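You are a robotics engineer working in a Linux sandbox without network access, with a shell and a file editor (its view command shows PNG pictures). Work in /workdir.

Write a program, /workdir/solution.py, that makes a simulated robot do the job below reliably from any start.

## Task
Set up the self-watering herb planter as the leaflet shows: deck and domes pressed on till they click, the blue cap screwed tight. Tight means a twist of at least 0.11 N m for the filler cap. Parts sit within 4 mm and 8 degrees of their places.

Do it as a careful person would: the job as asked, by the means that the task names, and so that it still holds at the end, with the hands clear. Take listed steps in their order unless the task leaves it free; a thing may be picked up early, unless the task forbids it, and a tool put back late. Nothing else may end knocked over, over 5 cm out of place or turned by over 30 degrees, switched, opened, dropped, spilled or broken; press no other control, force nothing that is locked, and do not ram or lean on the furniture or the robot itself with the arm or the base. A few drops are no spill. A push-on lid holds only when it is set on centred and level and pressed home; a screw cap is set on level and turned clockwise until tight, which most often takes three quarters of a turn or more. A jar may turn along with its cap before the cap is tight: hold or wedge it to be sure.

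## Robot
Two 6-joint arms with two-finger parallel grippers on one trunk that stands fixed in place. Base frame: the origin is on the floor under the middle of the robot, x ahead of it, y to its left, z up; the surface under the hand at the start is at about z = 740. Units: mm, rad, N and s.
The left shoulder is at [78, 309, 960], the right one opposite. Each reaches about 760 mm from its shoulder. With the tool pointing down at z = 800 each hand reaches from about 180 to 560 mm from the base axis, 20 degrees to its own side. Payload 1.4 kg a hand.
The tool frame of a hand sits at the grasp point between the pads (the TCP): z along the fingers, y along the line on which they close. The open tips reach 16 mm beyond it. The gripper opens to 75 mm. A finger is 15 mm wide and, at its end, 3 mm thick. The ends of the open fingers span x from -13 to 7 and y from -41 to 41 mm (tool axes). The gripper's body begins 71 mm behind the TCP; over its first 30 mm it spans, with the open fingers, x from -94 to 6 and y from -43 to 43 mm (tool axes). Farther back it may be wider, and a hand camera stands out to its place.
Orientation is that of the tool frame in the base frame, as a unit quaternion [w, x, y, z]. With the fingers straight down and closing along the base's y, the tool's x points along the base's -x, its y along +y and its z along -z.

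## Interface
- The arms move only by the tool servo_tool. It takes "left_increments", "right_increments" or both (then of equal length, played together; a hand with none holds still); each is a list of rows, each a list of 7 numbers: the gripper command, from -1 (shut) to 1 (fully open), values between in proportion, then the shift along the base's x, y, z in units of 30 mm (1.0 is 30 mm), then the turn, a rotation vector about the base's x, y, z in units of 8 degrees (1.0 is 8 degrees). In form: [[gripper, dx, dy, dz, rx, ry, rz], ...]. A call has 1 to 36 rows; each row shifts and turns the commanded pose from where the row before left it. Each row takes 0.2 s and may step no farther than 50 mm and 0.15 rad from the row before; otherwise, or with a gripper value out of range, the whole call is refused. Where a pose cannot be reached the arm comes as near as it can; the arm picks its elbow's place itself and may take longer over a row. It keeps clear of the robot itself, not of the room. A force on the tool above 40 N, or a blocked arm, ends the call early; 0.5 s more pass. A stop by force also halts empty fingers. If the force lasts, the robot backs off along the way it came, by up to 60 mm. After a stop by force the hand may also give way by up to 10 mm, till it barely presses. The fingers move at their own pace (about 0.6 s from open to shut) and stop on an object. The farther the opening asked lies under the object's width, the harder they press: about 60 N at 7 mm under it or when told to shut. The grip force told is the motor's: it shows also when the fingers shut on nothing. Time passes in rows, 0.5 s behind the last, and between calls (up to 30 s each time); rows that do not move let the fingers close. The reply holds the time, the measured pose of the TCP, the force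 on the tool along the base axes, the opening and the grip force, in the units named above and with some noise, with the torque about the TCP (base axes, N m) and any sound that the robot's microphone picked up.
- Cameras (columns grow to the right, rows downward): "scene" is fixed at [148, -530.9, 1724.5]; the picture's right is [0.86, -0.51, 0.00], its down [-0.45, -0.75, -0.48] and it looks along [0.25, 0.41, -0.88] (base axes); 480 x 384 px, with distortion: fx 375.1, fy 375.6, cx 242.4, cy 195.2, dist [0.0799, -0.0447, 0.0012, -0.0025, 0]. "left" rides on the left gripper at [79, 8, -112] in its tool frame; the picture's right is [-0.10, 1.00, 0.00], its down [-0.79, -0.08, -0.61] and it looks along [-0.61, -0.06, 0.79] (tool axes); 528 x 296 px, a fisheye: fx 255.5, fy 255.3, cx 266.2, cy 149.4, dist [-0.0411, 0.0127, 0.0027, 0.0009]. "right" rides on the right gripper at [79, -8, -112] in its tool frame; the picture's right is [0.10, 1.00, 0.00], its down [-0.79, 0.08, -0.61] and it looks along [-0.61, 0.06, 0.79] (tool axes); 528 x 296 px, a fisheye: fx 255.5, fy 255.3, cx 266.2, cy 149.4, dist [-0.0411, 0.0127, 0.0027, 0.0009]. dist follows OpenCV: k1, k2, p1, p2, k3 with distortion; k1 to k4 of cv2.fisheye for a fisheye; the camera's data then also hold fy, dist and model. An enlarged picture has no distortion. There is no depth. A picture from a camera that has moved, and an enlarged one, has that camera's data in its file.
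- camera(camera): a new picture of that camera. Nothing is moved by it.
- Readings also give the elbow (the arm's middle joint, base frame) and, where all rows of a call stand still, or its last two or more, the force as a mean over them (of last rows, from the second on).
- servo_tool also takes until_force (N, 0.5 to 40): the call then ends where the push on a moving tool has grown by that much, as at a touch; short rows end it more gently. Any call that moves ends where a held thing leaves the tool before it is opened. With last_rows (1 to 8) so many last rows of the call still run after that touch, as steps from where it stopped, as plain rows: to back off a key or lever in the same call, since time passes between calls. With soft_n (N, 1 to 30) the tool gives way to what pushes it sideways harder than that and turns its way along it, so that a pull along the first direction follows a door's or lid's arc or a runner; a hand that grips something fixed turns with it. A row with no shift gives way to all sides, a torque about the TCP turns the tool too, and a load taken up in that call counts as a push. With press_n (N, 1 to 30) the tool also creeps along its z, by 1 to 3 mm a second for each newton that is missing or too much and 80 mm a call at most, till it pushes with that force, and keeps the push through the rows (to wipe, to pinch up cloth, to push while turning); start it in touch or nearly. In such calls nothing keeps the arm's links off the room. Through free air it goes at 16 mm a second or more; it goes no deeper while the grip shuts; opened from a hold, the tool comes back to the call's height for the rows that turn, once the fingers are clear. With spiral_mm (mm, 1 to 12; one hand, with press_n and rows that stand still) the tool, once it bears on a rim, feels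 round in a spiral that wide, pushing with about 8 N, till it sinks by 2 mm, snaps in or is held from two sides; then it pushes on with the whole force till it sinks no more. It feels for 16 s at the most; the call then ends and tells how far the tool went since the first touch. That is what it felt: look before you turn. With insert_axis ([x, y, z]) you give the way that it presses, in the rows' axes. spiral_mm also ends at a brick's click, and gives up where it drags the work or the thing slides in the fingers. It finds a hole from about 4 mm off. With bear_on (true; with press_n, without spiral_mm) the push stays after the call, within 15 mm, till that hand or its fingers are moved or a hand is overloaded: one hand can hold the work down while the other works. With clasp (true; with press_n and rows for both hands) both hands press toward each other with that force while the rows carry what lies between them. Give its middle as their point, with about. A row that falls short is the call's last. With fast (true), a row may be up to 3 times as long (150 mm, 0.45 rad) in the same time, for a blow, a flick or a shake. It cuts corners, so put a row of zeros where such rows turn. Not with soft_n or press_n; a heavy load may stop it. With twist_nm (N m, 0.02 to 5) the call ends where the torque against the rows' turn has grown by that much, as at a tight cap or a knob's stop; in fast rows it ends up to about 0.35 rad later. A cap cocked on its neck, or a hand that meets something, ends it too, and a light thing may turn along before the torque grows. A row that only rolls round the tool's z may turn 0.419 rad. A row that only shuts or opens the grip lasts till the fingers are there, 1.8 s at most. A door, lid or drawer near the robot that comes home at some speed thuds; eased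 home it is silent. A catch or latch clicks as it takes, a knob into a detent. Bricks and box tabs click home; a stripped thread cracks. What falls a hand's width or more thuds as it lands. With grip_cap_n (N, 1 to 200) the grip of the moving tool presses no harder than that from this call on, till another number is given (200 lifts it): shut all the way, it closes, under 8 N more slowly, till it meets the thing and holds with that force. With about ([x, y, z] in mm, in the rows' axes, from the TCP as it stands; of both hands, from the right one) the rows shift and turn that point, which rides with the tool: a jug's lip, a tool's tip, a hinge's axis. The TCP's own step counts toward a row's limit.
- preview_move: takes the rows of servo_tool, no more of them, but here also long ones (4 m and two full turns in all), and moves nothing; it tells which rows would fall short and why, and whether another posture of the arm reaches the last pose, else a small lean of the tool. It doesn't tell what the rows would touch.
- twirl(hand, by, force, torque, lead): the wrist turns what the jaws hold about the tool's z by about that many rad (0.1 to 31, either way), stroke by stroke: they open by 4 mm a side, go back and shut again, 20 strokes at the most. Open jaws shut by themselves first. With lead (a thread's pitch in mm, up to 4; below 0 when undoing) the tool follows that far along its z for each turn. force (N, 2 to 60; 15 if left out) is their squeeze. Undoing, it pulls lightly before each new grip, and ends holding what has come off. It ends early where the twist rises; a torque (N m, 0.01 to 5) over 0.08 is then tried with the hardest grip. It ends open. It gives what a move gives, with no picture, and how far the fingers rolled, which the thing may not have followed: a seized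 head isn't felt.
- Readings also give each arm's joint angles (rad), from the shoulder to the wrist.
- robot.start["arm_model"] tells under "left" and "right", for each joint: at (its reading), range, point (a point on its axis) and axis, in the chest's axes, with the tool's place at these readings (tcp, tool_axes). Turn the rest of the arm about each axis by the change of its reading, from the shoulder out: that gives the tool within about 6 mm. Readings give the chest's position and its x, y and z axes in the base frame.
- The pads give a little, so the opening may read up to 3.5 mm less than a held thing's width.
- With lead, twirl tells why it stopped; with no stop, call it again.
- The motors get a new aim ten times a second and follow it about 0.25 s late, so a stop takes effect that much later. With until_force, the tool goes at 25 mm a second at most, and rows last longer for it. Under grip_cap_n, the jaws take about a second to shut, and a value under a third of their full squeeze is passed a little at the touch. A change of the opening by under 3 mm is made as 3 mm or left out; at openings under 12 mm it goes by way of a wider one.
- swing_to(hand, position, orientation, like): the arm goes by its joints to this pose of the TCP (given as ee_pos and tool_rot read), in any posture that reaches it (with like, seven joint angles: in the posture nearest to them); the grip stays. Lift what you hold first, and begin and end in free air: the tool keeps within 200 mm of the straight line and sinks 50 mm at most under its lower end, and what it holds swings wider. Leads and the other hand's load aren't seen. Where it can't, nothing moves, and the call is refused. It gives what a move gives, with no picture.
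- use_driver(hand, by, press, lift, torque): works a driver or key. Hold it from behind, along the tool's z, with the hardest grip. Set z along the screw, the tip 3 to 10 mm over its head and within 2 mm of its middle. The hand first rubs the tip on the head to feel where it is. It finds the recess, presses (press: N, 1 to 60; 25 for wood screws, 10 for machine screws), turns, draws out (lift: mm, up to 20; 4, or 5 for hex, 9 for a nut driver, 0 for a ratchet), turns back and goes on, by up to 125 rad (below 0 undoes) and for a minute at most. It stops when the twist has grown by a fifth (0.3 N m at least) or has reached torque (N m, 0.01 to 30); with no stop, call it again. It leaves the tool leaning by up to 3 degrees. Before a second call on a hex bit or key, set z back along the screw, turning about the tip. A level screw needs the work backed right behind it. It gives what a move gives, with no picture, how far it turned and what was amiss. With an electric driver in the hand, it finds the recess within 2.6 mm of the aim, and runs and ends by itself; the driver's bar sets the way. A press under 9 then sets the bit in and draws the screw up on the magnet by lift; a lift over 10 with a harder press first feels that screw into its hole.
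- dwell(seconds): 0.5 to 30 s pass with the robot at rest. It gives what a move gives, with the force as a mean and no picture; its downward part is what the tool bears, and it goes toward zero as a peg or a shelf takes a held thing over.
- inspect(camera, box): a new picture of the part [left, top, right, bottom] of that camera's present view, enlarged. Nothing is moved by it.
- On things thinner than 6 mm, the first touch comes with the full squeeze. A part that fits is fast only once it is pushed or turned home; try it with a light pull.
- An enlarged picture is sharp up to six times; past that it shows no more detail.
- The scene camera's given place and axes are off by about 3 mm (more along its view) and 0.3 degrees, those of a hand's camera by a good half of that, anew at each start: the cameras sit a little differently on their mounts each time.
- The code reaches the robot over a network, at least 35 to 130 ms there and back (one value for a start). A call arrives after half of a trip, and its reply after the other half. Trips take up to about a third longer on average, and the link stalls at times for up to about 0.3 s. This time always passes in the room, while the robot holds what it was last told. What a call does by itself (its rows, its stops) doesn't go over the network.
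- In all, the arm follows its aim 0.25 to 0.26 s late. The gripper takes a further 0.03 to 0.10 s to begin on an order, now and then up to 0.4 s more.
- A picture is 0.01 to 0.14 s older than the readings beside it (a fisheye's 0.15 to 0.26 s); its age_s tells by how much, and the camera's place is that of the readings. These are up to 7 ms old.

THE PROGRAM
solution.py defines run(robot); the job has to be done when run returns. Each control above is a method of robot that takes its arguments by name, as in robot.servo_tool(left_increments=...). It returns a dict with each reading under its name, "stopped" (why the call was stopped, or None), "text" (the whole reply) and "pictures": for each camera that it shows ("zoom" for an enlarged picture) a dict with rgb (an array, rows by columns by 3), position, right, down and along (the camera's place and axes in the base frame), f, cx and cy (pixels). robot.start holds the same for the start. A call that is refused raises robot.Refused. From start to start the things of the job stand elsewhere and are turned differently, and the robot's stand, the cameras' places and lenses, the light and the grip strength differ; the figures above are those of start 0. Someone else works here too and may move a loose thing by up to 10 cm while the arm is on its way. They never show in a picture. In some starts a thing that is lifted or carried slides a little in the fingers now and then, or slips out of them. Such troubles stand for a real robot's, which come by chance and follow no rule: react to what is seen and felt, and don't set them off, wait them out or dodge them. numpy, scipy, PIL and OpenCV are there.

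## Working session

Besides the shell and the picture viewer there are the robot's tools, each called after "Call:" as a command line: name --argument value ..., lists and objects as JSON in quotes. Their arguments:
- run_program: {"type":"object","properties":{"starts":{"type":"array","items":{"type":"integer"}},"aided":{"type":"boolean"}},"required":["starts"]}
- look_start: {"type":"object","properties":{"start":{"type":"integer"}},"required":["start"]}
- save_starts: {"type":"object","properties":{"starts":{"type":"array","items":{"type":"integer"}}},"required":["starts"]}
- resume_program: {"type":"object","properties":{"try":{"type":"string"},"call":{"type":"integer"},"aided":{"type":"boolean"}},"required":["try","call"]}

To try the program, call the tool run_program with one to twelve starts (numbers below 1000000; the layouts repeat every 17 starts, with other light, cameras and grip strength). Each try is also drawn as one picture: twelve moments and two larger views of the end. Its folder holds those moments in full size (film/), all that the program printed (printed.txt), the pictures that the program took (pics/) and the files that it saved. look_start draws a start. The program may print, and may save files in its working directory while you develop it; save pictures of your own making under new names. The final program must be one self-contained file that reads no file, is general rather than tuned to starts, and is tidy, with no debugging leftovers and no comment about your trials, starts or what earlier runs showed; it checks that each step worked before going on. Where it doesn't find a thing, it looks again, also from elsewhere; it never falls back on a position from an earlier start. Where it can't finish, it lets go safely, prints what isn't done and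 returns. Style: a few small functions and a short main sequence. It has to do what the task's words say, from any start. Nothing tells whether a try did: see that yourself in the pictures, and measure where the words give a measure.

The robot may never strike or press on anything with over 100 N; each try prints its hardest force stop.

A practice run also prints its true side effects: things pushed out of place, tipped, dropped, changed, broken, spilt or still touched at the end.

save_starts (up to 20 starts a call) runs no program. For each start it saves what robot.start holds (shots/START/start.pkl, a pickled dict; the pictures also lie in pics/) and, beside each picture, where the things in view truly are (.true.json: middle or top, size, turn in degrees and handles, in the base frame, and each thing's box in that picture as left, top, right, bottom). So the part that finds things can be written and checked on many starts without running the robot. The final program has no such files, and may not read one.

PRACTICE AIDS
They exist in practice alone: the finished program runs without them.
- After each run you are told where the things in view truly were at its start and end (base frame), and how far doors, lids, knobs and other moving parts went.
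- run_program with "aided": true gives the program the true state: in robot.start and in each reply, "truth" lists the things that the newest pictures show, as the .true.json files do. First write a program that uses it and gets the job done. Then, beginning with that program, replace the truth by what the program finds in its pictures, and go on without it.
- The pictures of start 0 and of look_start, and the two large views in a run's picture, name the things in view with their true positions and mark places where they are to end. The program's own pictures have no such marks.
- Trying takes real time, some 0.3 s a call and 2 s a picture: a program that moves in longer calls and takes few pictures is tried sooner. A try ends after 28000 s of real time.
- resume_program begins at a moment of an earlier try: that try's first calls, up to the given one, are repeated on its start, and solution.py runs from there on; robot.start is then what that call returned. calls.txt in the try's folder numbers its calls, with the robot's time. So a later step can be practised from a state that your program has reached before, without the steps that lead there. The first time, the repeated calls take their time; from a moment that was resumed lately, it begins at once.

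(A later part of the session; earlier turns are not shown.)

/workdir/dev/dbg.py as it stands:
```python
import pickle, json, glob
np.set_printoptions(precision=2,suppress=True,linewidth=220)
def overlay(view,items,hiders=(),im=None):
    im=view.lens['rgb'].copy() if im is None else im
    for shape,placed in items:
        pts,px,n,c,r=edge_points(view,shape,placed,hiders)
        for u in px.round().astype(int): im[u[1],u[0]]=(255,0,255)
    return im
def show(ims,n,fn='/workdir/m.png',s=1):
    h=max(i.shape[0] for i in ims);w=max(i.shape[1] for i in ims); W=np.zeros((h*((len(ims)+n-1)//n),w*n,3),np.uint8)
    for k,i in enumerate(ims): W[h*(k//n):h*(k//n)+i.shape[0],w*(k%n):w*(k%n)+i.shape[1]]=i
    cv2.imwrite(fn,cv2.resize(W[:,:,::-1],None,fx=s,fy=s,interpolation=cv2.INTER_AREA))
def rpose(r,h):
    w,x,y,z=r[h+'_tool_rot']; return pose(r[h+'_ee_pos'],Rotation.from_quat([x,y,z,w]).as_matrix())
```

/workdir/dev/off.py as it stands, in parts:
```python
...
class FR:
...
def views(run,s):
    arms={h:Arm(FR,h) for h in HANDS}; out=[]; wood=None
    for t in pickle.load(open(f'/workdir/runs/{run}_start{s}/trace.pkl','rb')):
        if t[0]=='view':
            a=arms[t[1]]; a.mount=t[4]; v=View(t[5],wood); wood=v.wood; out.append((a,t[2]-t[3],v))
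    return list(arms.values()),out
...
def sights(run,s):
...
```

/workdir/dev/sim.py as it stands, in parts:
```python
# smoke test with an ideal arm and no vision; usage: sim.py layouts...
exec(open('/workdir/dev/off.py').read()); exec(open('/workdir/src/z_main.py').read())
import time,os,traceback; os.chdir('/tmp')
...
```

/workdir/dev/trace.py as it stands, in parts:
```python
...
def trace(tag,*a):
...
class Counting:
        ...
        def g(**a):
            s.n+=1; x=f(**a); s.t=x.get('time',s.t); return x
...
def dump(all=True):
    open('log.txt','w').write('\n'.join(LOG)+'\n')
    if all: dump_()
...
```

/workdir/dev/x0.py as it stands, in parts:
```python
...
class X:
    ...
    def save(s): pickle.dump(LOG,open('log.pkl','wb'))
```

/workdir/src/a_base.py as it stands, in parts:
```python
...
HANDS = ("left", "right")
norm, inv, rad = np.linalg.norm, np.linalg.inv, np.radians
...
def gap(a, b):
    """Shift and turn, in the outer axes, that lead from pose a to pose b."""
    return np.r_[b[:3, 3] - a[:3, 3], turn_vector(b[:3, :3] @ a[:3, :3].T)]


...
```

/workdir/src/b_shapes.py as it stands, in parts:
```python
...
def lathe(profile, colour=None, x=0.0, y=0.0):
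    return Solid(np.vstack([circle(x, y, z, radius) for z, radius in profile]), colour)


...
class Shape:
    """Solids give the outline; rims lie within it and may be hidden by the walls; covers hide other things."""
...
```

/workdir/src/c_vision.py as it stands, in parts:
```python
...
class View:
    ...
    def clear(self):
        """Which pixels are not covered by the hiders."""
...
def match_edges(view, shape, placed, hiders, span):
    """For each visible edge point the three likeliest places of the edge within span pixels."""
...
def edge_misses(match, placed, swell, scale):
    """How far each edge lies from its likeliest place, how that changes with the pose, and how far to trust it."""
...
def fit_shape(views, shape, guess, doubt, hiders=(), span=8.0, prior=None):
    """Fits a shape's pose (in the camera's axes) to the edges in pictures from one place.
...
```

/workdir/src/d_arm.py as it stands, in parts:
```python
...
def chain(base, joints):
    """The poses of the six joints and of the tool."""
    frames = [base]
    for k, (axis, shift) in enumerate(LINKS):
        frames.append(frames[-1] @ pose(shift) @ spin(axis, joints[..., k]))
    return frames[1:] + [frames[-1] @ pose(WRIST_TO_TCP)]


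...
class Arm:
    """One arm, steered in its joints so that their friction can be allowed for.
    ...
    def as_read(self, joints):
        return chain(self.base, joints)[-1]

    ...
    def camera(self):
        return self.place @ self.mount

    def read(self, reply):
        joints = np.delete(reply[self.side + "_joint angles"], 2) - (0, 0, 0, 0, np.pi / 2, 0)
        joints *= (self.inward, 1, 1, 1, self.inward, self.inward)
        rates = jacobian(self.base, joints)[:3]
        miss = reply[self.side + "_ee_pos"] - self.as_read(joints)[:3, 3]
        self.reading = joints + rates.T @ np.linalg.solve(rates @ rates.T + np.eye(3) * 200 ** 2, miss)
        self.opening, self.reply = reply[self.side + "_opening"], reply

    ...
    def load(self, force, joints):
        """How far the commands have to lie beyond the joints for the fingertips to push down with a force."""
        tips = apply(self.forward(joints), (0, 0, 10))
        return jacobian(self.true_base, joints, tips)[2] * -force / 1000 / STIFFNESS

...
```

View /workdir/m.png

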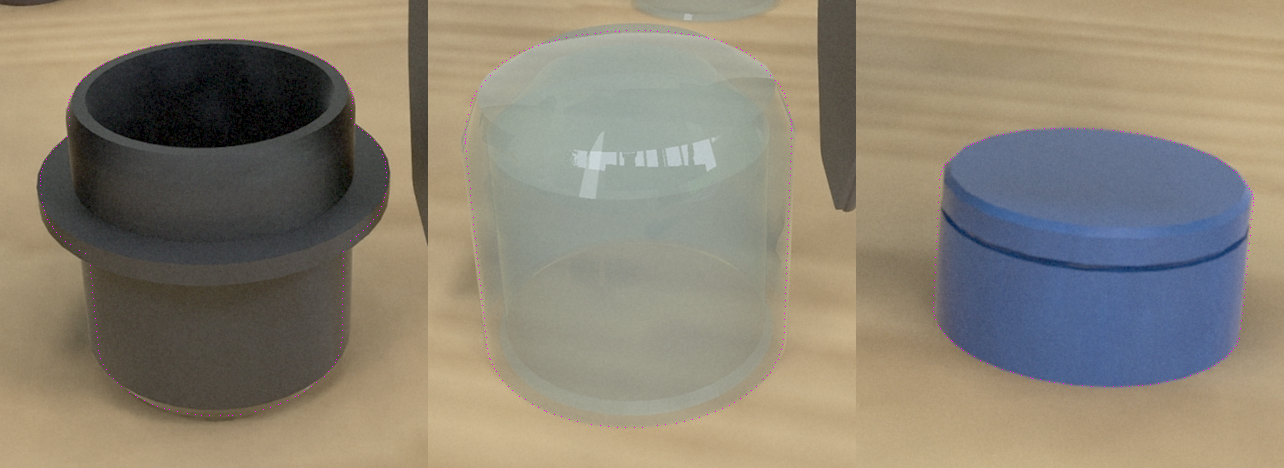

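```bash
cd /workdir && python dev/lg.py 015 3 domes | cut -c1-700; cat > /tmp/prof.py <<'E'
exec(open('/workdir/dev/off.py').read())
from scipy.optimize import minimize
M={'cup':(lambda p:Shape([lathe([(0,p[0]-p[1]),(p[2],p[0]),(29,p[0])],'cup'),lathe([(p[3],25),(p[4],25)],'cup'),lathe([(30,p[5]),(43-p[6],p[5]),(43,p[5]-p[7])],'cup')]),[19,2,2,28,31,20,1.5,1.]),
'dome':(lambda p:Shape([lathe([(0,24),(p[0],24),(p[1],p[2]),(45,p[3])],'dome')]),[37,41,21,12]),
'cap':(lambda p:Shape([lathe([(0,17.5-p[1]),(p[1],17.5),(p[0]-p[2],17.5),(p[0],17.5-p[2])],'cap')]),[16.5,.3,1.]),
'pellet':(lambda p:Shape([lathe([(0,16-p[0]),(p[0],16),(p[2]-p[1],16),(p[2],16-p[1])],'pellet')]),[.8,.3,47])}
kind=sys.argv[1]; make,p0=M[kind]
S=[o for s in('0','3','5','11') for o in sights('015',s) if o.kind==kind and o.views[0].zoom>1.5 and o.share>.5 and o.doubt[0]==4 and abs((o.views[0].camera@o.seen)[2,3]-742)<12]
S=S[::max(len(S)//12,1)][:12]; print(len(S))
if kind=='cap':
    for o in S: o.seen[:3,3]*=17.5/16
def resid(p,frames):
    sh=make(p); out=[]
    for o,f in zip(S,frames):
        m=match_edges(o.views[0],sh,f,o.hiders,7); d,_,w=edge_misses(m,f,0,3.); out.append(np.where(w>0,np.minimum(d*d,9)/(1+0*d),4).mean())
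    return np.mean(out)
def cost(p):
    sh=make(p); return resid(p,[fit_shape(o.views,sh,o.seen,(6,6,6,.02,.02,.02),o.hiders,1.5)[0] for o in S])
p0=np.array(p0,float); print(cost(p0))
r=minimize(cost,p0,method='Nelder-Mead',options=dict(maxfev=40*len(p0),initial_simplex=np.vstack([p0,p0+np.eye(len(p0))*(2 if kind=='dome' else .5)]))); print(r.fun,np.round(r.x,2).tolist())
F=[fit_shape(o.views,make(r.x),o.seen,(16,16,16,.02,.02,.02),o.hiders,3) for o in S]; print('z',[round((o.views[0].camera@f[0])[2,3]-740,1) for o,f in zip(S,F)],np.round([f[1] for f in F],2))
E
(OMP_NUM_THREADS=1 python /tmp/prof.py cup; OMP_NUM_THREADS=1 python /tmp/prof.py pellet) > /tmp/o1 2>&1 & (OMP_NUM_THREADS=1 python /tmp/prof.py dome; OMP_NUM_THREADS=1 python /tmp/prof.py cap) > /tmp/o2 2>&1; wait; cat /tmp/o1 /tmp/o2 | sed 's/np.float64//g'
```

```text
dome@532,284,740 L35 w48 >505,-78,814 c1.87 a(7,2,-4) a(2,-3,-1) g46.9 h#119(0,1,0,0,2,0) O(4,0,32,0) N(2,-2,17,2) D(1,0,-1,0) ~124cu.35 S(0,2,2,2) L#126(2,2,0,0)
press@-101,8,116 R20 T(0,0,-5) b10 <heard: snap> b17 b24 <stopped in row 6 (hand): the arm was blocked (ha> b31
dome@388,376,740 L28 w48 >511,-9,814 c1.67 a(-2,-1,-6) a(-1,-2,-2) g46.9 <stopped in row 7 (hand): the held thing the tool> {DROPPED}
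dome@384,388,740 L28 w48 >511,-9,814 c1.67 a(0,0,-3) g47.5 h#138(1,1,-2,0,1,0) O(0,3,28,1) N(0,1,18,0) D(0,-1,-2,0) S(1,0,-1,1) L#145(1,0,0,0)
press@-30,8,117 R28 T(0,-1,-6) b10 <heard: snap> b17 <stopped in row 6 (hand): the arm was blocked (ha> b24
dome@452,488,740 L28 w48 >517,61,814 c1.62 a(0,-1,-1) g47.3 h#153(1,1,-1,0,1,0) O(-2,1,25,1) N(0,1,18,0) D(1,-1,-2,0) S(2,0,-1,1) L#160(1,0,0,0)
press@40,8,116 L28 T(2,-1,-5) b10 <heard: snap> b17 b24 <stopped in row 5 (hand): the arm was blocked (ha> b31
mint@556,-288,748 R-30 w5 >558,-83,811 c6.49 a(9,-5,-10) a(6,-2,-11) a(5,-1,-10) g4.4 h#170(-5,3,-24,-3,-7,-2) O(-1,8,3,3) D(1,9,-4,3) ~173mi.00 L#173(0,0,0,0)
mint@556,-85,814 L47 w36 >567,54,814 c3.21 a(-10,4,0) a(-3,1,0) g35.4 h#179(-1,0,-1,0,2,0) O(-1,-2,20,1) D(0,-2,-2,1) L#182(0,-3,1,0)
thyme@548,-220,748 R52 w36 >508,133,799 c7.38 ~183th.56 ~184th.24 ~185th.43 a(-17,1,-3) ~186th.44 a(-10,-4,-1) ~187th.42 a(-5,1,0) g33.9 ~188th.30 h#189(5,0,-12,6,4,6) O(0,3,36,1) D(-2,-1,-2,0) L#192(-4,12,-2,0)
thyme@508,132,799 L20 w5 >508,132,799 c4.62 ~194th.27 ~195th.20 a(-1,-1,-4) ~196th.42 a(-3,4,-3) ~197th.26 a(-2,1,-3) g4.4 h#199(0,1,-6,0,0,0) O(-2,-2,27,2) D(-2,2,-2,1) L#202(1,1,-2,1)
thyme@506,133,800 L41 w36 >562,-12,812 c2.15 a(-6,-2,-3) a(-5,0,-2) a(-5,1,-2) g35.4 h#209(-2,0,-5,0,0,0) O(0,6,15,2) D(1,0,1,0) L#212(0,-2,0,0)
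basil@568,-356,748 R-30 w5 >557,-83,811 c2.42 ~213ba.00 ~213ba.47 {lost basil [ 568. -356.  748.]}
basil@504,-352,748 R-30 w5 >557,-83,811 c2.15 ~214ba.46 ~214ba.45 {lost basil [ 504. -352.  748.]}
basil@508,-352,748 R-30 w5 >557,-83,811 c2.16 ~216ba.28 ~217ba.23 a(4,1,-2) g4.4 h#219(-4,1,-3,-2,-4,0) O(2,8,16,2) D(2,13,-8,3) ~222ba.35 L#222(0,0,0,0)
cap@368,-364,740 R47 w32 >507,132,817 c3.62 ~225ca.54 a(-11,7,-5) ~226ca.56 a(-10,4,-4) ~227ca.57 a(-11,-1,-2) g0.0
cap@349,-349,748 R52 w32 >507,132,817 c3.31 ~230ca.39 a(-4,-7,-1) a(-1,-5,2) a(-4,-4,0) g0.9
cap@359,-353,746 R52 w32 >507,132,817 c3.4 ~235ca.34 a(-3,-8,-1) a(0,-6,2) a(-3,-3,-2) g0.0
cap@363,-352,746 R52 w32 >507,132,817 c3.37 ~240ca.29 a(-2,-9,0) ~241ca.30 a(-2,-6,0) ~242ca.34 a(-3,-5,-1) g0.0
cap@368,-353,750 R52 w32 >507,132,817 c3.21 {moved cap [ 368.  -353.3  750.1] [ 370.8 -375.9  748.7]}
cap@371,-376,750 R52 w32 >507,132,817 c3.18 ~246ca.35 a(-1,-6,-2) ~247ca.35 a(-3,-4,-2) ~248ca.08 a(-5,-2,-1) g0.4
cap@368,-357,751 R52 w32 >507,132,817 c3.2 ~251ca.42 a(-2,-8,-1) a(1,-6,2) a(-2,-5,-2) g0.0
cap@372,-355,746 R52 w32 >507,132,817 c3.37 {moved cap [ 371.5 -355.   745.7] [ 379.8 -378.7  748.4]}
cap@380,-379,746 R52 w32 >507,132,817 c3.34 ~257ca.58 a(-5,5,9) ~258ca.57 a(-6,2,0) ~259ca.54 a(-5,1,0) g33.7 h#261(1,0,-4,1,0,0) O(-2,-3,15,3) D(3,2,7,2) O(2,3,10,1) D(1,1,7,0) O(-2,2,9,2) D(2,3,6,1) O(1,-1,11,1) D(-4,3,3,1) L#270(-7,1,9,1)
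12
1.4530728133503448
1.1239021703853145 [19.13, 2.0, 2.37, 27.76, 30.9, 19.88, 1.81, 0.99]
z [(2.0), (1.3), (1.1), (0.4), (0.1), (1.9), (2.3), (3.0), (3.9), (3.9), (3.3), (1.6)] [0.91 0.89 0.89 0.85 0.89 0.77 0.79 0.83 0.85 0.9  0.8  0.89]
12
1.1954658170187347
0.7020025276712598 [2.28, 0.07, 46.25]
z [(0.7), (1.5), (0.7), (2.5), (3.2), (6.7), (1.2), (2.0), (4.0), (0.2), (0.4), (1.9)] [0.93 0.86 0.84 0.84 0.89 1.   0.94 0.92 0.86 1.   0.97 0.8 ]
12
2.0601749476466975
0.6877141442533001 [34.81, 41.36, 20.88, 14.72]
z [(0.2), (1.6), (-0.8), (2.2), (2.2), (1.9), (3.5), (1.9), (2.9), (3.3), (1.2), (1.7)] [0.88 0.88 0.96 0.97 0.94 0.97 0.95 0.92 0.93 0.82 0.94 0.95]
12
1.8395626981722772
1.2367083797436738 [17.16, -0.12, 0.98]
z [(3.1), (2.8), (2.7), (3.9), (4.2), (3.1), (2.4), (2.6), (3.2), (2.0), (1.7), (1.8)] [0.85 0.79 0.87 0.75 0.78 0.72 0.65 0.71 0.85 0.72 0.68 0.7 ]
```

```bash
cd /workdir && grep -h "^   >" runs/015_start*/log.txt | grep -v blocked | cut -c1-250 | sed 's/left/H/g;s/right/H/g' | sort | uniq -c; cat > /tmp/f2.py <<'E'
exec(open('/workdir/dev/off.py').read())
np.set_printoptions(precision=0,formatter={'float':lambda x:'%4.0f'%x})
R=[]
for s in sys.argv[2:]:
    for t in pickle.load(open(f'/workdir/runs/{sys.argv[1]}_start{s}/trace.pkl','rb')):
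        if t[0]=='follow' and t[4]:
            _,side,path,way,free,q,bias,fr=t; a=chain(np.eye(4),path[-1])[-1]; e=gap(a,chain(np.eye(4),q)[-1])[:3]; d=norm(gap(a,chain(np.eye(4),path[0])[-1])[:3])
            R.append((0 if len(path)==2 else 1 if d<30 else 2 if d<80 else 3,norm(e),*(q-path[-1])*1000,*way,*(path[-1]*57),*bias*1000,*fr*1000,side=='left',int(s)))
R=np.array(R); np.save('/tmp/R.npy',R)
for k in range(4):
    r=R[R[:,0]==k]; print(k,len(r),'err50/90',np.percentile(r[:,1],[50,90,99]).round(1).tolist(),'sd',r[:,2:8].std(0),'along way',(r[:,2:8]*r[:,8:14]).mean(0),'bias',r[:,20:26].mean(0),r[:,20:26].std(0),'fr',r[:,26:32].mean(0),r[:,26:32].std(0))
E
OMP_NUM_THREADS=1 python /tmp/f2.py 015 0 3 5 11; OMP_NUM_THREADS=1 python /tmp/f2.py 013 0 3 11
```

```text
     10    > H heard: snap
      1    > H stopped in row 7 (H hand): the held thing H the tool; the commanded pose is now the measured one
0 514 err50/90 [1.3, 3.3, 11.2] sd [   2    1    7   11   10    2] along way [   0    0    0    1   -1    0] bias [  -0  -10  -11   -4    1   -2] [   6    9   10   12   11    6] fr [   8   27   15   20   19   17] [   2    4    3    3    3    3]
1 151 err50/90 [3.6, 6.8, 14.0] sd [   3   10   11   11   12    5] along way [  -1    6    3    2    3    1] bias [   1  -16   -8   -2    3   -2] [   9    8   11   15   13    8] fr [   8   26   15   20   20   17] [   2    5    3    3    3    3]
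2 321 err50/90 [3.5, 8.4, 16.7] sd [   5   10   16   15   11    7] along way [  -2   -1    2   -2    0    1] bias [   0  -10  -11   -2    1   -1] [   6    9   10   12    9    6] fr [   8   27   16   19   19   17] [   2    4    3    3    3    3]
3 326 err50/90 [4.6, 11.2, 17.5] sd [   9   14   21   17   15   10] along way [   3   -1   -4   -1   -2    1] bias [  -1   -7  -10    1   -1   -1] [   5    7   10   10    8    6] fr [   9   28   15   19   18   18] [   2    3    3    3    3    3]Traceback (most recent call last):
  File "/tmp/f2.py", line 11, in <module>
    r=R[R[:,0]==k]; print(k,len(r),'err50/90',np.percentile(r[:,1],[50,90,99]).round(1).tolist(),'sd',r[:,2:8].std(0),'along way',(r[:,2:8]*r[:,8:14]).mean(0),'bias',r[:,20:26].mean(0),r[:,20:26].std(0),'fr',r[:,26:32].mean(0),r[:,26:32].std(0))
                                              ~~~~~~~~~~~~~^^^^^^^^^^^^^^^^^^^
    return _quantile_unchecked(
        a, q, axis, out, overwrite_input, method, keepdims, weights)
    return _ureduce(a,
                    func=_quantile_ureduce_func,
    ...<5 lines>...
                    overwrite_input=overwrite_input,
                    method=method)
    r = func(a, **kwargs)
    result = _quantile(arr,
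                       quantiles=q,
    ...<2 lines>...
                       out=out,
                       weights=wgt)
    slices_having_nans = np.isnan(arr[-1, ...])
                                  ~~~^^^^^^^^^
IndexError: index -1 is out of bounds for axis 0 with size 0
```

```bash
cd /workdir && cat > /tmp/f.py <<'E'
exec(open('/workdir/dev/off.py').read())
np.set_printoptions(precision=0,formatter={'float':lambda x:'%3.0f'%x})
T=[t for t in pickle.load(open(f'/workdir/runs/{sys.argv[1]}_start{sys.argv[2]}/trace.pkl','rb')) if t[0]=='follow']
for t in T[int(sys.argv[3]):int(sys.argv[4])]:
    _,side,path,way,free,q,bias,fr=t; print(side[0],'F' if free else ' ',len(path),np.clip((path[-1]-path[max(len(path)-4,0)])*1000,-99,99),'e',(q-path[-1])*1000,'b',bias*1000)
E
OMP_NUM_THREADS=1 python /tmp/f.py 015 0 26 84
```

```text
r F 17 [  1  42  82 -99   0   1] e [  5   5   1   6  -6  13] b [ -1  -3   0   0   1   5]
r F 6 [ -4  48  16 -57   5  -5] e [ -5  -3   2  -5   4  -8] b [ -3  -5  -0  -3   1  -1]
r F 2 [  0   0   0  -3 -31   0] e [  1  -0  -1  -2   2   2] b [ -1  -4  -2  -0  -1   3]
r F 2 [  0   0   0   3  -0   0] e [ -1   0   0   1   1  -0] b [ -1  -4  -2  -0  -2   3]
r   3 [  8  10  14 -13  19   1] e [  0 -10  11 -14  -1  -1] b [ -1  -4  -2  -0  -2   3]
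r F 8 [ -1 -33 -47  81   0  -1] e [  2   2  -0  -0   0  -2] b [ -1  -4  -2  -0  -2   3]
r F 25 [-99 -45  10  35   2   1] e [  3  -7  -0   0   7   9] b [ -1  -5  -1  -0  -2   3]
l F 25 [-99   7  55 -99   6   8] e [ -0   6  -2  10   4   5] b [  1  -0  -3   3  -2   2]
l F 8 [ -2  69 -11 -57  -1  -2] e [  5   3  -4  -2  -3  -2] b [  1  -3  -2  -2  -4  -1]
l F 6 [ -2  69 -12 -57  -1  -2] e [  2  -5   6   0   0  -2] b [  1  -5  -0  -1  -3   0]
l F 2 [  0   0   0  -5 -17   0] e [ -0   0  -0  -4  -0  -1] b [  1  -2  -3  -1  -3   1]
l F 2 [  0   0   0   4  -0   0] e [  1  -0   0  -5   1   1] b [  1  -2  -3   1  -3   1]
l F 2 [  0   0   0   4   2   0] e [  0  -0   0   3   1   0] b [  1  -2  -3   3  -3   1]
l   3 [  1 -46 -18  65   0   1] e [  0   2   3  -1   0  -1] b [  1  -2  -3   2  -3   1]
l F 20 [ -0  35  83 -99  -0  -0] e [ 10  -3  -1   7  -1   2] b [  1  -2  -3   2  -3   1]
l F 6 [  1  99 -99  99  20  -0] e [ -3   5  14 -13  -1  -1] b [ -5  -0  -2   2  -2   0]
l F 2 [  0   0   0  -2 -12   0] e [ -1   0   0   2   0  -2] b [ -5  -3  -9   8  -2   0]
l F 2 [  0   0   0  -2  -3   0] e [ -0   0  -1   2  -4  -0] b [ -5  -3  -9   8  -2   0]
l F 2 [  0   0   0  -2   3   0] e [ -0  -0   0   1  -3  -0] b [ -5  -3  -9   8  -2   0]
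l   4 [  6  21  17 -32  20   1] e [  2  -4   1  -3  -7   1] b [ -5  -3  -9   8  -0   0]
l F 8 [ -3 -48  -5  53  -1  -3] e [ -3  15  -7   8   2  -0] b [ -5  -3  -9   8  -0   0]
l F 18 [ 99 -99  91  66  10  31] e [ -6 -17   1  -0  -1  -0] b [ -3 -10  -9   4  -0   0]
r F 19 [ 89  90 -39 -99   3   6] e [ -1  -5   7   2  -5   2] b [ -3  -1  -1  -0  -6  -2]
r F 8 [ -1  69 -59 -11  -0  -1] e [ -3   4 -12   7  -4  -4] b [ -2   1  -5  -1  -3  -3]
r F 2 [  0   0   0   7  -1   0] e [ -0  -1   1   0   1   2] b [ -2  -1   1  -5  -1  -3]
r   3 [ -0 -29 -18  47  -0  -0] e [ -1  18  -0  -0  -0  -2] b [ -2  -1   1  -5  -1  -3]
r F 18 [  1  26  94 -99   1   1] e [  5  -2   4  -5  -5  -3] b [ -2  -1   1  -5  -1  -3]
r F 6 [ -8  91 -91   3  -3   3] e [ -6   4   1   3   0  -2] b [ -5  -0  -1  -2   1  -3]
r F 2 [  0   0   0 -14 -35   0] e [ -0   1  -4   5   3  -0] b [ -2  -2  -2  -4   1  -2]
r F 2 [  0   0   0  -3  -4   0] e [  0  -0  -3 -14   1   0] b [ -2  -2  -2  -7  -0  -2]
r F 2 [  0   0   0  17  -0   0] e [  0  -0  -0  -8   0   0] b [ -2  -2  -2  -7  -1  -2]
r   4 [ 10  35  13 -31  37  -0] e [  1 -18  -5  -6   5   2] b [ -2  -2  -2  -3  -1  -2]
r F 4 [  0 -18 -10  56  -4  -1] e [ -3  10  -1  -4  -3  -1] b [ -2  -2  -2  -3  -1  -2]
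r F 2 [  0   0   0  -3  -4   0] e [ -2   0 -10   8   2   2] b [ -2  -7  -1  -1   1  -2]
r F 2 [  0   0   0   1  -9   0] e [ -1  -1   1  -2  -2   0] b [ -2  -7  -1  -1  -1  -2]
r   4 [  6   6  59 -74  17  -7] e [  3  -0 -34   2   1  -4] b [ -2  -7  -1  -1   0  -2]
r F 4 [ -2 -29   6  55  -0   5] e [ -2   6   6  -5  -1   2] b [ -2  -7  -1  -1   0  -2]
r F 2 [  0   0   0 -21 -17   0] e [ -1   0  -0   9  -2  -1] b [ -2 -10  -4   1   0  -3]
r F 2 [  0   0   0  -9  -2   0] e [ -1  -0  -5   2  -1   0] b [ -2 -10  -4  -3   2  -3]
r   4 [  6  34   7 -26  21  -1] e [ -2 -15  -8  -2   2   1] b [ -2 -10  -4  -4   2  -3]
r F 4 [  4 -25   2  48  -1  -0] e [ -4  13 -16  -0   1   0] b [ -2 -10  -4  -4   2  -3]
r F 2 [  0   0   0  15 -13   0] e [ -3  -0   3   1   4   0] b [ -2 -17   3  -4   2  -3]
r F 2 [  0   0   0  -3 -12   0] e [ -2  -0   0   6  -2  -0] b [ -2 -17   3  -4  -0  -3]
r F 2 [  0   0   0  -6  -5   0] e [ -0  -0  -0  -6   0  -0] b [ -2 -17   3  -7   1  -3]
r   4 [  6  12  49 -65  22   1] e [  1 -14 -12  15  -2  -1] b [ -2 -17   3  -4   1  -3]
r F 4 [  0 -10 -26  47   2   2] e [ -4   4   8  -5   3  -1] b [ -2 -17   3  -4   1  -3]
r F 2 [  0   0   0 -15  -6   0] e [ -2  -0  -1   4   1  -0] b [ -2 -19  -1  -2   1  -3]
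r F 2 [  0   0   0  -3  -7   0] e [ -1  -1  -2  -0  -3   0] b [ -2 -19  -1  -4   0  -3]
r   4 [  7  35   6 -25  25  -2] e [  0 -20  -5   1   5  -5] b [ -2 -19  -1  -3   2  -3]
r F 4 [  0  -7 -27  58  -5   5] e [ -4  -1  -3   1  -1   1] b [ -2 -19  -1  -3   2  -3]
r F 2 [  0   0   0 -20 -12   0] e [ -2  -1  -5   7   3  -0] b [ -2 -19   1  -4   3  -3]
r F 2 [  0   0   0  -4 -10   0] e [  0  -1  -0  -7   2   0] b [ -2 -19   1  -7   1  -3]
r F 2 [  0   0   0   7  -1   0] e [ -0  -0  -6  14   1  -0] b [ -2 -19   1  -4   0  -3]
r   4 [  1  35  33 -49   4   7] e [  0 -24   6  -6   1  -2] b [ -2 -19   1 -11   0  -3]
r F 4 [ -0 -10 -23  57  -1   2] e [ -2   4  -2  -9  -4  -2] b [ -2 -19   1 -11   0  -3]
r F 2 [  0   0   0  17   8   0] e [ -1  -1   0   2  -1  -0] b [ -2 -20   2  -7   0  -3]
r   4 [ -1  -2  87 -99  -6  -0] e [  1   3 -12  -1  -0   0] b [ -2 -20   2  -8   0  -3]
r F 8 [ -0 -76  55  21  -0  -0] e [ -0  -4  -0  -2   0  -1] b [ -2 -20   2  -8   0  -3]
```

```bash
cd /workdir && cat > /tmp/f3.py <<'E'
exec(open('/workdir/dev/off.py').read())
np.set_printoptions(formatter={'float':lambda x:'%5.1f'%x})
D=[]
for run,s in [('015',0),('015',3),('015',5),('015',11),('013',0),('013',3),('013',11)]:
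    for t in pickle.load(open(f'/workdir/runs/{run}_start{s}/trace.pkl','rb')):
        if t[0]=='follow' and t[4]:
            _,side,path,way,free,q,bias,fr=t; last=path[-1]-path[max(len(path)-3,0)]; F=chain(np.eye(4),path[-1]); r=[np.hypot(*f[:2,3])*np.sign(f[:2,3]@F[0][:2,0]) for f in F]
            D.append((s,side,len(path),(bias+way*fr-(q-path[-1]))*1000,way,last*1000,np.array(r)/100,path[-1]))
pickle.dump(D,open('/tmp/D.pkl','wb'))
for j in range(6):
    print('J',j+1,' b0 bL f0 fL  | resid')
    for s in (0,3,5,11):
      o=''
      for side in HANDS:
        d=[x for x in D if x[0]==s and x[1]==side and abs(x[5][j])>6 and x[4][j]==np.sign(x[5][j])]
        y=np.array([x[3][j] for x in d]); w=np.array([x[4][j] for x in d]); r=np.array([x[6] for x in d])
        L={0:r[:,3]-4,1:(r[:,3]+r[:,5])/2-4,2:(r[:,3]+r[:,5])/2-r[:,2]-2.2,3:r[:,6]-r[:,3]-.5,4:r[:,6]-r[:,3]-.5,5:r[:,6]-r[:,3]-.5}[j]
        A=np.c_[w*0+1,L,w,w*L]; c=least_squares(lambda c:A@c-y,np.zeros(4),loss='soft_l1',f_scale=3).x; e=np.abs(A@c-y)
        o+=f'  {side[0]} n{len(d):3d} {c} |e| {np.percentile(e,[68,95])}'
      print(s,o)
E
OMP_NUM_THREADS=1 python /tmp/f3.py
```

```text
J 1  b0 bL f0 fL  | resid
0   l n 46 [ -0.9   3.6   9.4  -2.0] |e| [  3.8  11.3]  r n 51 [ -0.3   0.4  10.6   0.2] |e| [  3.0   6.1]
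3   l n101 [ -1.6   5.1   7.0   3.0] |e| [  7.8  13.8]  r n113 [  2.0  -7.8   9.9   1.5] |e| [  8.4  14.5]
5   l n 33 [ -1.5   1.5  10.7  -0.2] |e| [  2.4   5.2]  r n 33 [  1.6  -0.4   8.8   1.0] |e| [  2.5   5.3]
11   l n 50 [ -0.8   6.6   8.7   4.2] |e| [  4.5  13.7]  r n 30 [  1.0  -0.2   9.9   0.7] |e| [  1.5   4.4]
J 2  b0 bL f0 fL  | resid
0   l n122 [-16.0   6.2  22.9   9.2] |e| [ 11.1  21.3]  r n124 [ -7.5  -4.5  28.9   5.9] |e| [  8.1  14.1]
3   l n174 [-10.3   4.2  27.1   9.2] |e| [  9.4  17.2]  r n126 [-12.5   9.0  27.1   8.0] |e| [  8.2  17.7]
5   l n 78 [ -5.2   0.3  28.5   6.2] |e| [  5.1  12.4]  r n 76 [-15.5   9.1  25.7   6.9] |e| [  7.5  16.0]
11   l n106 [-13.1   5.9  22.2  11.8] |e| [ 11.2  24.2]  r n 48 [ -4.0  -0.4  29.7   4.2] |e| [  4.2   6.0]
J 3  b0 bL f0 fL  | resid
0   l n103 [ -5.8 -13.9  16.8   9.5] |e| [ 11.6  22.5]  r n120 [ -1.1   6.7  15.1  -3.1] |e| [  7.4  26.0]
3   l n160 [-13.0  -5.3  15.6   5.7] |e| [ 13.3  34.4]  r n109 [-16.8  -2.7  24.0   4.5] |e| [ 24.7  74.4]
5   l n 68 [ -6.7  -5.6  18.0   5.1] |e| [  8.2  14.5]  r n 68 [ -0.4 -10.6  16.2   1.3] |e| [  7.5  26.5]
11   l n 94 [ -0.5 -16.5  14.7   9.7] |e| [ 13.0  29.9]  r n 49 [ -4.5  -2.5  15.3  -2.4] |e| [  6.3  17.2]
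J 4  b0 bL f0 fL  | resid
0   l n158 [ -7.7 -11.1  20.9   1.8] |e| [  8.4  20.1]  r n147 [ -6.4 -10.1  13.6   0.4] |e| [  9.4  22.3]
3   l n229 [  0.3  -7.8  17.1   3.3] |e| [  9.7  26.9]  r n170 [ 11.0  -0.7  26.5  13.9] |e| [ 25.2  83.7]
5   l n100 [ -0.1  -1.3  18.3   3.6] |e| [  7.0  23.2]  r n108 [ -3.0  -8.2  20.8   3.4] |e| [  7.7  14.6]
11   l n165 [ -3.7  -5.6  20.1   3.4] |e| [  8.7  30.6]  r n 63 [  0.2  -3.7  16.5   5.0] |e| [  4.0   8.4]
J 5  b0 bL f0 fL  | resid
0   l n 72 [ -0.1  -6.2  17.6   5.0] |e| [  4.8  18.2]  r n 66 [  2.4   0.7  20.4  -2.3] |e| [  6.3  26.7]
3   l n102 [ -5.0  -5.5  21.2   1.3] |e| [ 11.5  41.2]  r n118 [  9.4  33.9  20.3  26.7] |e| [ 33.0  70.0]
5   l n 46 [ -1.3  -3.2  19.2  -0.9] |e| [  4.9   9.2]  r n 47 [  6.7   9.1  21.2   2.1] |e| [ 10.7  20.5]
11   l n 50 [ -1.4  -4.6  19.5  -0.1] |e| [  5.4  29.7]  r n 19 [  1.4  -5.3  20.0  -7.1] |e| [  2.1   6.0]
J 6  b0 bL f0 fL  | resid
0   l n 32 [ -1.1  -0.9  21.9   0.6] |e| [  3.6  15.8]  r n 41 [  1.6  -2.0  21.0  -0.4] |e| [  4.9   9.7]
3   l n 89 [ -1.8   0.7  18.8  -0.1] |e| [  5.3  20.1]  r n106 [  1.2   3.0  21.7  -3.0] |e| [  9.2  26.2]
5   l n 24 [ -3.5   1.3  18.8   0.2] |e| [  3.9  10.7]  r n 26 [  1.5  -8.8  20.8  -8.6] |e| [  5.2  10.3]
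11   l n 36 [ -3.9  -4.7  15.5  -0.9] |e| [ 10.0  20.0]  r n 20 [ -0.3  -2.9  18.1  -1.8] |e| [  2.7   4.9]
```

```bash
cd /workdir && cat > /tmp/f4.py <<'E'
exec(open('/workdir/dev/off.py').read())
np.set_printoptions(formatter={'float':lambda x:'%3.0f'%x})
for s in (3,0):
  T=pickle.load(open(f'/workdir/runs/015_start{s}/trace.pkl','rb'))
  for side in HANDS:
    acc=[]; name=''
    def flush():
        if len(acc)>5: print(s,side[0],name,len(acc),np.median(acc,0),np.std(acc,0))
        acc.clear()
    for t in T:
        if t[0]=='say' and t[1]=='== press' and t[3]==side: flush(); name+='P'
        if t[0]=='follow' and t[4] and t[1]==side:
            _,_,path,way,free,q,bias,fr=t; acc.append((bias+way*(fr-np.array([10,30,16,18,19,20])/1000)-(q-path[-1]))*1000)
    flush()
E
OMP_NUM_THREADS=1 python /tmp/f4.py
```

```text
3 l  59 [  2  -0 -13   3  -0   2] [  2   6   8   6   7   5]
3 l P 123 [ -2 -10 -17  -3  -7  -5] [ 10  14  11  18  10  10]
3 l PP 64 [ -1  -8 -28  12  -5  -3] [  8   9  15  16  23  10]
3 r  29 [ -0  -1  -3   1   1   0] [  1   4   4   3   5   4]
3 r P 17 [ -3  -7 -34   5  -2   6] [  9  11  31  20  16   8]
3 r PP 139 [  8 -17 -20  25  26   2] [ 12  19  32  35  32  12]
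0 l  51 [ -0  -4  -9   1   1   0] [  2   6   7   9   7   3]
0 l P 91 [ -0 -18 -13 -14  -1  -5] [  6  13  10  10   4   6]
0 l PP 15 [ -1 -17 -13 -15  -3  -4] [  3   6  18  11  13   8]
0 l PPP 34 [ -2 -18 -19 -12  -9   1] [  8  12  18  11   6  10]
0 r  76 [  0  -6   1  -4   1  -1] [  2   8   4   6   4   4]
0 r P 100 [  2 -15   4 -19   5   3] [  3   8  16  17  12   4]
```

```bash
cd /workdir && cat > /tmp/f5.py <<'E'
exec(open('/workdir/dev/off.py').read())
np.set_printoptions(formatter={'float':lambda x:'%3.0f'%x})
arms={h:Arm(FR,h) for h in HANDS}
for s in (0,3,5,11):
  T=pickle.load(open(f'/workdir/runs/015_start{s}/trace.pkl','rb')); L=open(f'runs/015_start{s}/log.txt').read().split('\n')
  ev=[('B' if 'blocked' in L[i-1] else '')+('s' if 'snap' in L[i-1] else '') for i,l in enumerate(L) if l.startswith('  bear')]; k=0
  for t in T:
    if t[0]=='sent': last=t
    if t[0]=='follow': fl=t
    if t[0]=='say' and t[1]=='  touch': a=arms[last[1]]; q0=last[3]; unit=a.load(1,q0); start=q0+fl[6]; lead=np.sign(unit)*fl[7]*(np.abs(unit)>.001); o=f'{s} {a.side[0]} unit{unit*1e4}'; q=q0
    if t[0]=='say' and t[1]=='  bear':
        c=start+lead+unit*t[2]; q=q if 'B' in ev[k] else last[3]; g=gap(a.as_read(q),a.as_read(c)); o+=f' | {t[2]}{ev[k]} {norm(g[:3]):.0f}mm {norm(g[3:]):.2f} j{np.abs(c-q).max():.2f}'
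        if 'B' in ev[k]: print(o)
        k+=1
E
OMP_NUM_THREADS=1 python /tmp/f5.py; python dev/lg.py 015 11 pellets | cut -c1-600;  python dev/lg.py 015 5 markers | cut -c1-600 | head -8
```

```text
0 l unit[  0  66  40  78  -1   1] | 10 84mm 0.24 j0.10 | 17s 122mm 0.35 j0.15 | 24B 163mm 0.48 j0.20
0 l unit[  0  66  44 112  -2   1] | 10 77mm 0.23 j0.11 | 17s 120mm 0.37 j0.18 | 24B 166mm 0.53 j0.26
0 l unit[  0  67  45 112  -5   0] | 10 73mm 0.22 j0.11 | 17s 118mm 0.36 j0.17 | 24B 165mm 0.52 j0.25
0 r unit[ -0  68  46 118   4   0] | 10 93mm 0.27 j0.12 | 17B 143mm 0.43 j0.21
3 l unit[  0  64  40  80  -0  -1] | 10 81mm 0.24 j0.10 | 17s 117mm 0.35 j0.15 | 24 151mm 0.46 j0.20 | 31B 189mm 0.59 j0.26
3 r unit[ -0  60  38  53   2  -1] | 10 64mm 0.20 j0.08 | 17s 95mm 0.29 j0.12 | 24 122mm 0.39 j0.15 | 31B 153mm 0.49 j0.20
3 r unit[ -0  65  42  88   2  -1] | 10 69mm 0.22 j0.11 | 17s 108mm 0.34 j0.16 | 24B 148mm 0.48 j0.22
3 l unit[  0  62  41  80   5  -1] | 10 76mm 0.24 j0.11 | 17s 112mm 0.36 j0.16 | 24 141mm 0.46 j0.21 | 31B 176mm 0.59 j0.27
5 r unit[ -0  72  46 125  -2   2] | 10 101mm 0.28 j0.14 | 17B 157mm 0.45 j0.22
5 l unit[  0  70  48 137   1   2] | 10 101mm 0.31 j0.17 | 17Bs 157mm 0.48 j0.26
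5 l unit[  0  73  48 137  -4   2] | 10B 101mm 0.28 j0.14
5 r unit[ -0  71  49 149  -9   1] | 10 98mm 0.29 j0.16 | 17Bs 157mm 0.48 j0.27
11 l unit[  0  63  40  85   1   1] | 10 82mm 0.24 j0.11 | 17 120mm 0.36 j0.16 | 24Bs 161mm 0.50 j0.22
11 l unit[  0  60  38  57  -1   1] | 10 56mm 0.18 j0.08 | 17s 86mm 0.27 j0.11 | 24 111mm 0.36 j0.14 | 31B 143mm 0.47 j0.18
11 l unit[  0  67  46 121  -2   1] | 10 77mm 0.24 j0.13 | 17s 123mm 0.38 j0.20 | 24B 171mm 0.55 j0.28

pellet@424,252,740 L20 w32 >525,138,799 c1.8 a(-3,0,-6) a(-3,-1,-2) g30.5 h#85(-2,0,-3,0,-4,-1) O(1,2,35,1) D(1,0,-3,0) ~88pe.55 L#88(-5,1,-4,0)
pellet@344,316,740 L28 w32 >514,-2,799 c2.05 a(-8,0,-8) a(-5,0,-5) a(-5,-2,-3) g30.5 h#95(0,0,-3,0,1,0) O(-5,-5,37,1) D(2,-1,-3,0) ~98pe.57 L#98(-4,-3,-8,1)
pellet@316,376,740 L28 w32 >519,69,800 c1.96 a(-4,-1,-9) a(-5,-3,-5) a(-5,-2,-3) g30.5 h#105(0,0,-4,-1,0,0) ~106cu.10 O(-10,-7,45,2) D(30,-13,34,8) ~108pe.24 ~108pe.37 {held not seen} ~108cu.03 O(5,2,31,1) D(9,0,16,2) ~110pe.24 ~110pe.40 {held not seen} ~110cu.06 O(-1,0,29,0) D(10,-1,16,2) ~112pe.08 ~112pe.32 {held not seen} ~112cu.08 O(0,5,32,1) D(-2,2,10,0) ~114pe.20 L#114(0,0,0,0)
dome@444,356,740 L20 w48 >524,137,814 c1.39 a(5,1,-1) a(2,-2,0) g47.6 h#120(-1,1,0,-1,1,0) O(0,-1,26,0) N(-2,-2,16,0) D(2,-1,4,1) S(2,0,6,1) O(-3,1,14,1) D(4,-2,8,1) S(5,-2,10,1) O(-1,-4,16,4) D(1,1,3,0) ~133cu.55 S(1,0,4,1) L#135(1,-1,0,0)
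press@-100,10,116 L20 T(1,-1,-5) b10 <heard: snap> b17 b24 <heard: pop | stopped in row 5 (hand): the arm wa> b31 <heard: snap>
dome@356,468,740 L28 w48 >516,-4,814 c1.64 a(5,0,-8) a(-1,-4,-6) a(-5,-1,-4) g46.8 h#145(-2,0,-10,0,0,0) O(0,-3,29,0) N(-1,-2,16,0) D(0,0,-1,1) ~150do.51 ~150cu.30 S(1,0,1,9) L#152(3,0,0,0)
press@42,9,116 L35 T(5,0,-4) b10 <heard: snap> b17 <stopped in row 6 (hand): the arm was blocked (ha> b24
dome@460,572,740 L28 w48 >520,66,814 c1.67 a(4,-6,-6) a(-2,-2,-3) a(-6,-1,-5) g47.3 h#162(2,2,-7,-3,-1,2) ~163cu.09 O(-10,-8,36,1) ~165do.27 ~165cu.05 N(14,7,32,22) D(-6,6,13,5) ~167do.18 ~167do.52 ~167cu.00 S(-12,0,4,4)

basil@564,-360,748 R57 w36 >553,88,812 c2.88 a(-2,-1,-2) g35.4 h#155(1,1,-3,0,1,0) O(-5,-2,20,1) D(-2,1,1,1) L#158(-3,4,0,1)
thyme@576,-224,748 R35 w36 >536,20,810 c2.8 a(5,1,-2) a(-1,1,0) g35.4 h#164(0,1,0,0,0,1) O(0,2,20,0) D(0,0,11,0) O(2,-1,20,0) D(0,5,9,1) O(0,-13,20,18) D(0,5,0,1) L#171(-3,5,1,0)
mint@572,-292,748 R28 w36 >528,-50,810 c1.47 a(-4,1,-5) a(1,3,-2) g35.6 h#177(1,1,-1,1,7,2) O(1,2,13,19) D(0,7,8,1) ~180mi.59 ~180mi.59 O(0,7,18,11) D(1,-13,-10,2) ~182mi.00 L#182(0,0,0,0)
cap@488,-208,740 R28 w32 >583,-128,815 c2.65 a(4,4,-1) a(1,2,0) g0.0
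cap@475,-219,752 R28 w32 >583,-128,815 c2.05 a(3,0,4) a(1,1,0) g0.0
cap@471,-213,751 R28 w32 >583,-128,815 c2.05 a(0,-1,4) a(0,3,2) g0.0
cap@472,-212,752 R28 w32 >583,-128,815 c2.05 a(0,0,4) a(0,-3,0) g0.0
```

```bash
cd /workdir && cat > /tmp/f3.py <<'E'
exec(open('/workdir/dev/off.py').read())
np.set_printoptions(formatter={'float':lambda x:'%5.1f'%x})
D=[]
for run,s in [('015',0),('015',3),('015',5),('015',11),('013',0),('013',3),('013',11)]:
    bad=set()
    for t in pickle.load(open(f'/workdir/runs/{run}_start{s}/trace.pkl','rb')):
        if t[0]=='say' and t[1]=='== press': bad.add(t[3])
        if t[0]=='follow' and t[4] and t[1] not in bad:
            _,side,path,way,free,q,bias,fr=t; last=path[-1]-path[max(len(path)-3,0)]; F=chain(np.eye(4),path[-1]); r=[np.hypot(*f[:2,3])*np.sign(f[:2,3]@F[0][:2,0]) for f in F]
            D.append((s,side,len(path),(bias+way*fr-(q-path[-1]))*1000,way,last*1000,np.array(r)/100,path[-1]))
for j in range(6):
    print('J',j+1,' b0 bL f0 fL  | resid')
    for s in (0,3,5,11,None):
      o=''
      for side in HANDS:
        d=[x for x in D if s in(x[0],None) and x[1]==side and abs(x[5][j])>6 and x[4][j]==np.sign(x[5][j])]
        y=np.array([x[3][j] for x in d]); w=np.array([x[4][j] for x in d]); r=np.array([x[6] for x in d]); tr=np.array([x[2]==2 for x in d])
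        L={0:r[:,3]-4,1:(r[:,3]+r[:,5])/2-4,2:(r[:,3]+r[:,5])/2-r[:,2]-2.2,3:r[:,6]-r[:,3]-.5,4:r[:,6]-r[:,3]-.5,5:r[:,6]-r[:,3]-.5}[j]
        A=np.c_[w*0+1,L,w,w*L,w*tr]; c=least_squares(lambda c:np.r_[A@c-y,c*.1],np.zeros(5),loss='soft_l1',f_scale=3).x; e=np.abs(A@c-y)
        o+=f'  {side[0]} n{len(d):3d} {c} |e| {np.percentile(e,[68,95])}'
      if j in (1,2,3) or s is None: print(s,o,'Lsd %.1f'%L.std())
E
OMP_NUM_THREADS=1 python /tmp/f3.py; python dev/lg.py 015 11 cups pellets | cut -c1-400
```

```text
J 1  b0 bL f0 fL  | resid
None   l n120 [ -0.1   1.3  10.0  -0.5   0.0] |e| [  2.4   4.2]  r n111 [  0.0   0.4   9.8   0.3   0.0] |e| [  1.8   4.6] Lsd 0.8
J 2  b0 bL f0 fL  | resid
0   l n 52 [ -6.2  -3.2  26.6   3.3   0.0] |e| [  4.9  13.9]  r n 68 [ -4.1  -1.7  27.7   5.5   0.0] |e| [  3.7   7.3] Lsd 1.0
3   l n 68 [ -5.0  -0.7  28.7   7.5   0.0] |e| [  4.5  13.7]  r n 38 [ -5.3  -0.9  29.5   6.2   0.0] |e| [  3.2   4.9] Lsd 0.6
5   l n 63 [ -4.8  -0.0  28.9   6.1   0.0] |e| [  4.1   9.8]  r n 23 [ -6.3  -2.5  28.3   5.3   0.0] |e| [  3.5   6.5] Lsd 0.8
11   l n 49 [ -5.8  -3.1  26.2   8.1   0.0] |e| [  5.8  13.0]  r n 48 [ -4.0  -0.4  29.7   4.2   0.0] |e| [  4.2   6.0] Lsd 0.7
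None   l n232 [ -5.2  -0.8  28.0   6.5   0.0] |e| [  5.0  13.0]  r n177 [ -4.7  -1.5  28.7   5.3   0.0] |e| [  3.8   7.2] Lsd 0.8
J 3  b0 bL f0 fL  | resid
0   l n 56 [ -4.1   6.1  16.8   4.0   0.0] |e| [  4.9  13.1]  r n 67 [ -2.1   5.1  16.2  -2.3   0.0] |e| [  4.6  13.4] Lsd 0.3
3   l n 67 [ -8.6   8.9  17.4   2.2   0.0] |e| [  6.5  17.7]  r n 32 [  1.6  -5.8  13.6   9.0   0.0] |e| [  4.7  10.3] Lsd 0.1
5   l n 55 [ -6.7  -5.3  18.1   7.8   0.0] |e| [  6.6  12.0]  r n 22 [ -0.5   1.8  16.8   2.8   0.0] |e| [  6.2   9.4] Lsd 0.2
11   l n 52 [ -0.3   1.7  18.2  -1.1   0.0] |e| [  6.1  14.0]  r n 49 [ -4.5  -2.5  15.3  -2.3   0.0] |e| [  6.3  17.2] Lsd 0.2
None   l n230 [ -4.6   2.3  16.9   4.5   0.0] |e| [  6.7  15.2]  r n170 [ -2.3   2.6  16.0  -0.2   0.0] |e| [  6.6  15.4] Lsd 0.3
J 4  b0 bL f0 fL  | resid
0   l n 64 [ -2.6  -3.9  22.6   3.3   4.3] |e| [  5.1  15.4]  r n 85 [ -2.7  -2.6  15.3   0.9   1.6] |e| [  4.1  11.2] Lsd 0.5
3   l n 87 [ -0.2  -1.9  17.4   1.6   3.6] |e| [  5.5  15.2]  r n 43 [ -1.1  -3.1  18.7   4.4  -0.4] |e| [  4.2   8.8] Lsd 0.4
5   l n 79 [  0.7   0.8  18.2   3.0  -0.4] |e| [  4.4  11.3]  r n 34 [  0.2  -4.8  20.4   3.2  -1.9] |e| [  4.3   6.4] Lsd 0.6
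11   l n 65 [ -4.3  -3.2  18.2   0.5   1.3] |e| [  4.9   8.9]  r n 63 [  0.2  -3.6  16.8   5.3  -1.7] |e| [  3.9   8.1] Lsd 0.4
None   l n295 [ -0.8  -0.2  19.4   1.4   1.7] |e| [  5.8  15.4]  r n225 [ -1.4  -3.0  17.0   2.6  -0.2] |e| [  4.7   9.9] Lsd 0.5
J 5  b0 bL f0 fL  | resid
None   l n100 [ -0.5  -2.1  18.0  -0.4   1.4] |e| [  3.7   9.8]  r n 80 [  0.6   3.0  18.2   1.4  -0.9] |e| [  2.5   5.4] Lsd 0.4
J 6  b0 bL f0 fL  | resid
None   l n 95 [ -1.2  -0.5  19.9   0.7   0.0] |e| [  3.7   7.3]  r n 81 [  0.9  -1.6  20.6  -0.3   0.0] |e| [  3.5   8.2] Lsd 0.5

cup@560,268,740 L20 w40 >525,138,783 c1.72 a(-1,2,-2) g39.2 h#55(1,0,-2,0,2,1) ~56cu.50 {held not seen} O(-2,1,33,0) D(-1,0,-1,0) L#58(1,1,0,1)
cup@740,408,740 L57 w40 >520,69,783 c3.06 a(2,-4,1) g38.6 h#63(-1,1,4,-1,-1,0) O(-1,-3,34,0) D(23,-2,26,6) ~66cu.19 ~66cu.28 {held not seen} O(0,1,31,0) D(15,-1,14,4) ~68cu.26 ~68cu.27 {held not seen} O(2,0,37,1) D(16,-1,13,3) ~70cu.16 L#70(0,0,0,0)
cup@556,548,740 L28 w40 >514,-1,784 c1.96 a(4,-4,-2) a(2,-1,2) g38.9 ~75cu.56 h#76(-4,1,5,0,-3,1) O(-8,-2,31,2) D(1,-1,-3,0) L#79(2,-2,0,0)
```

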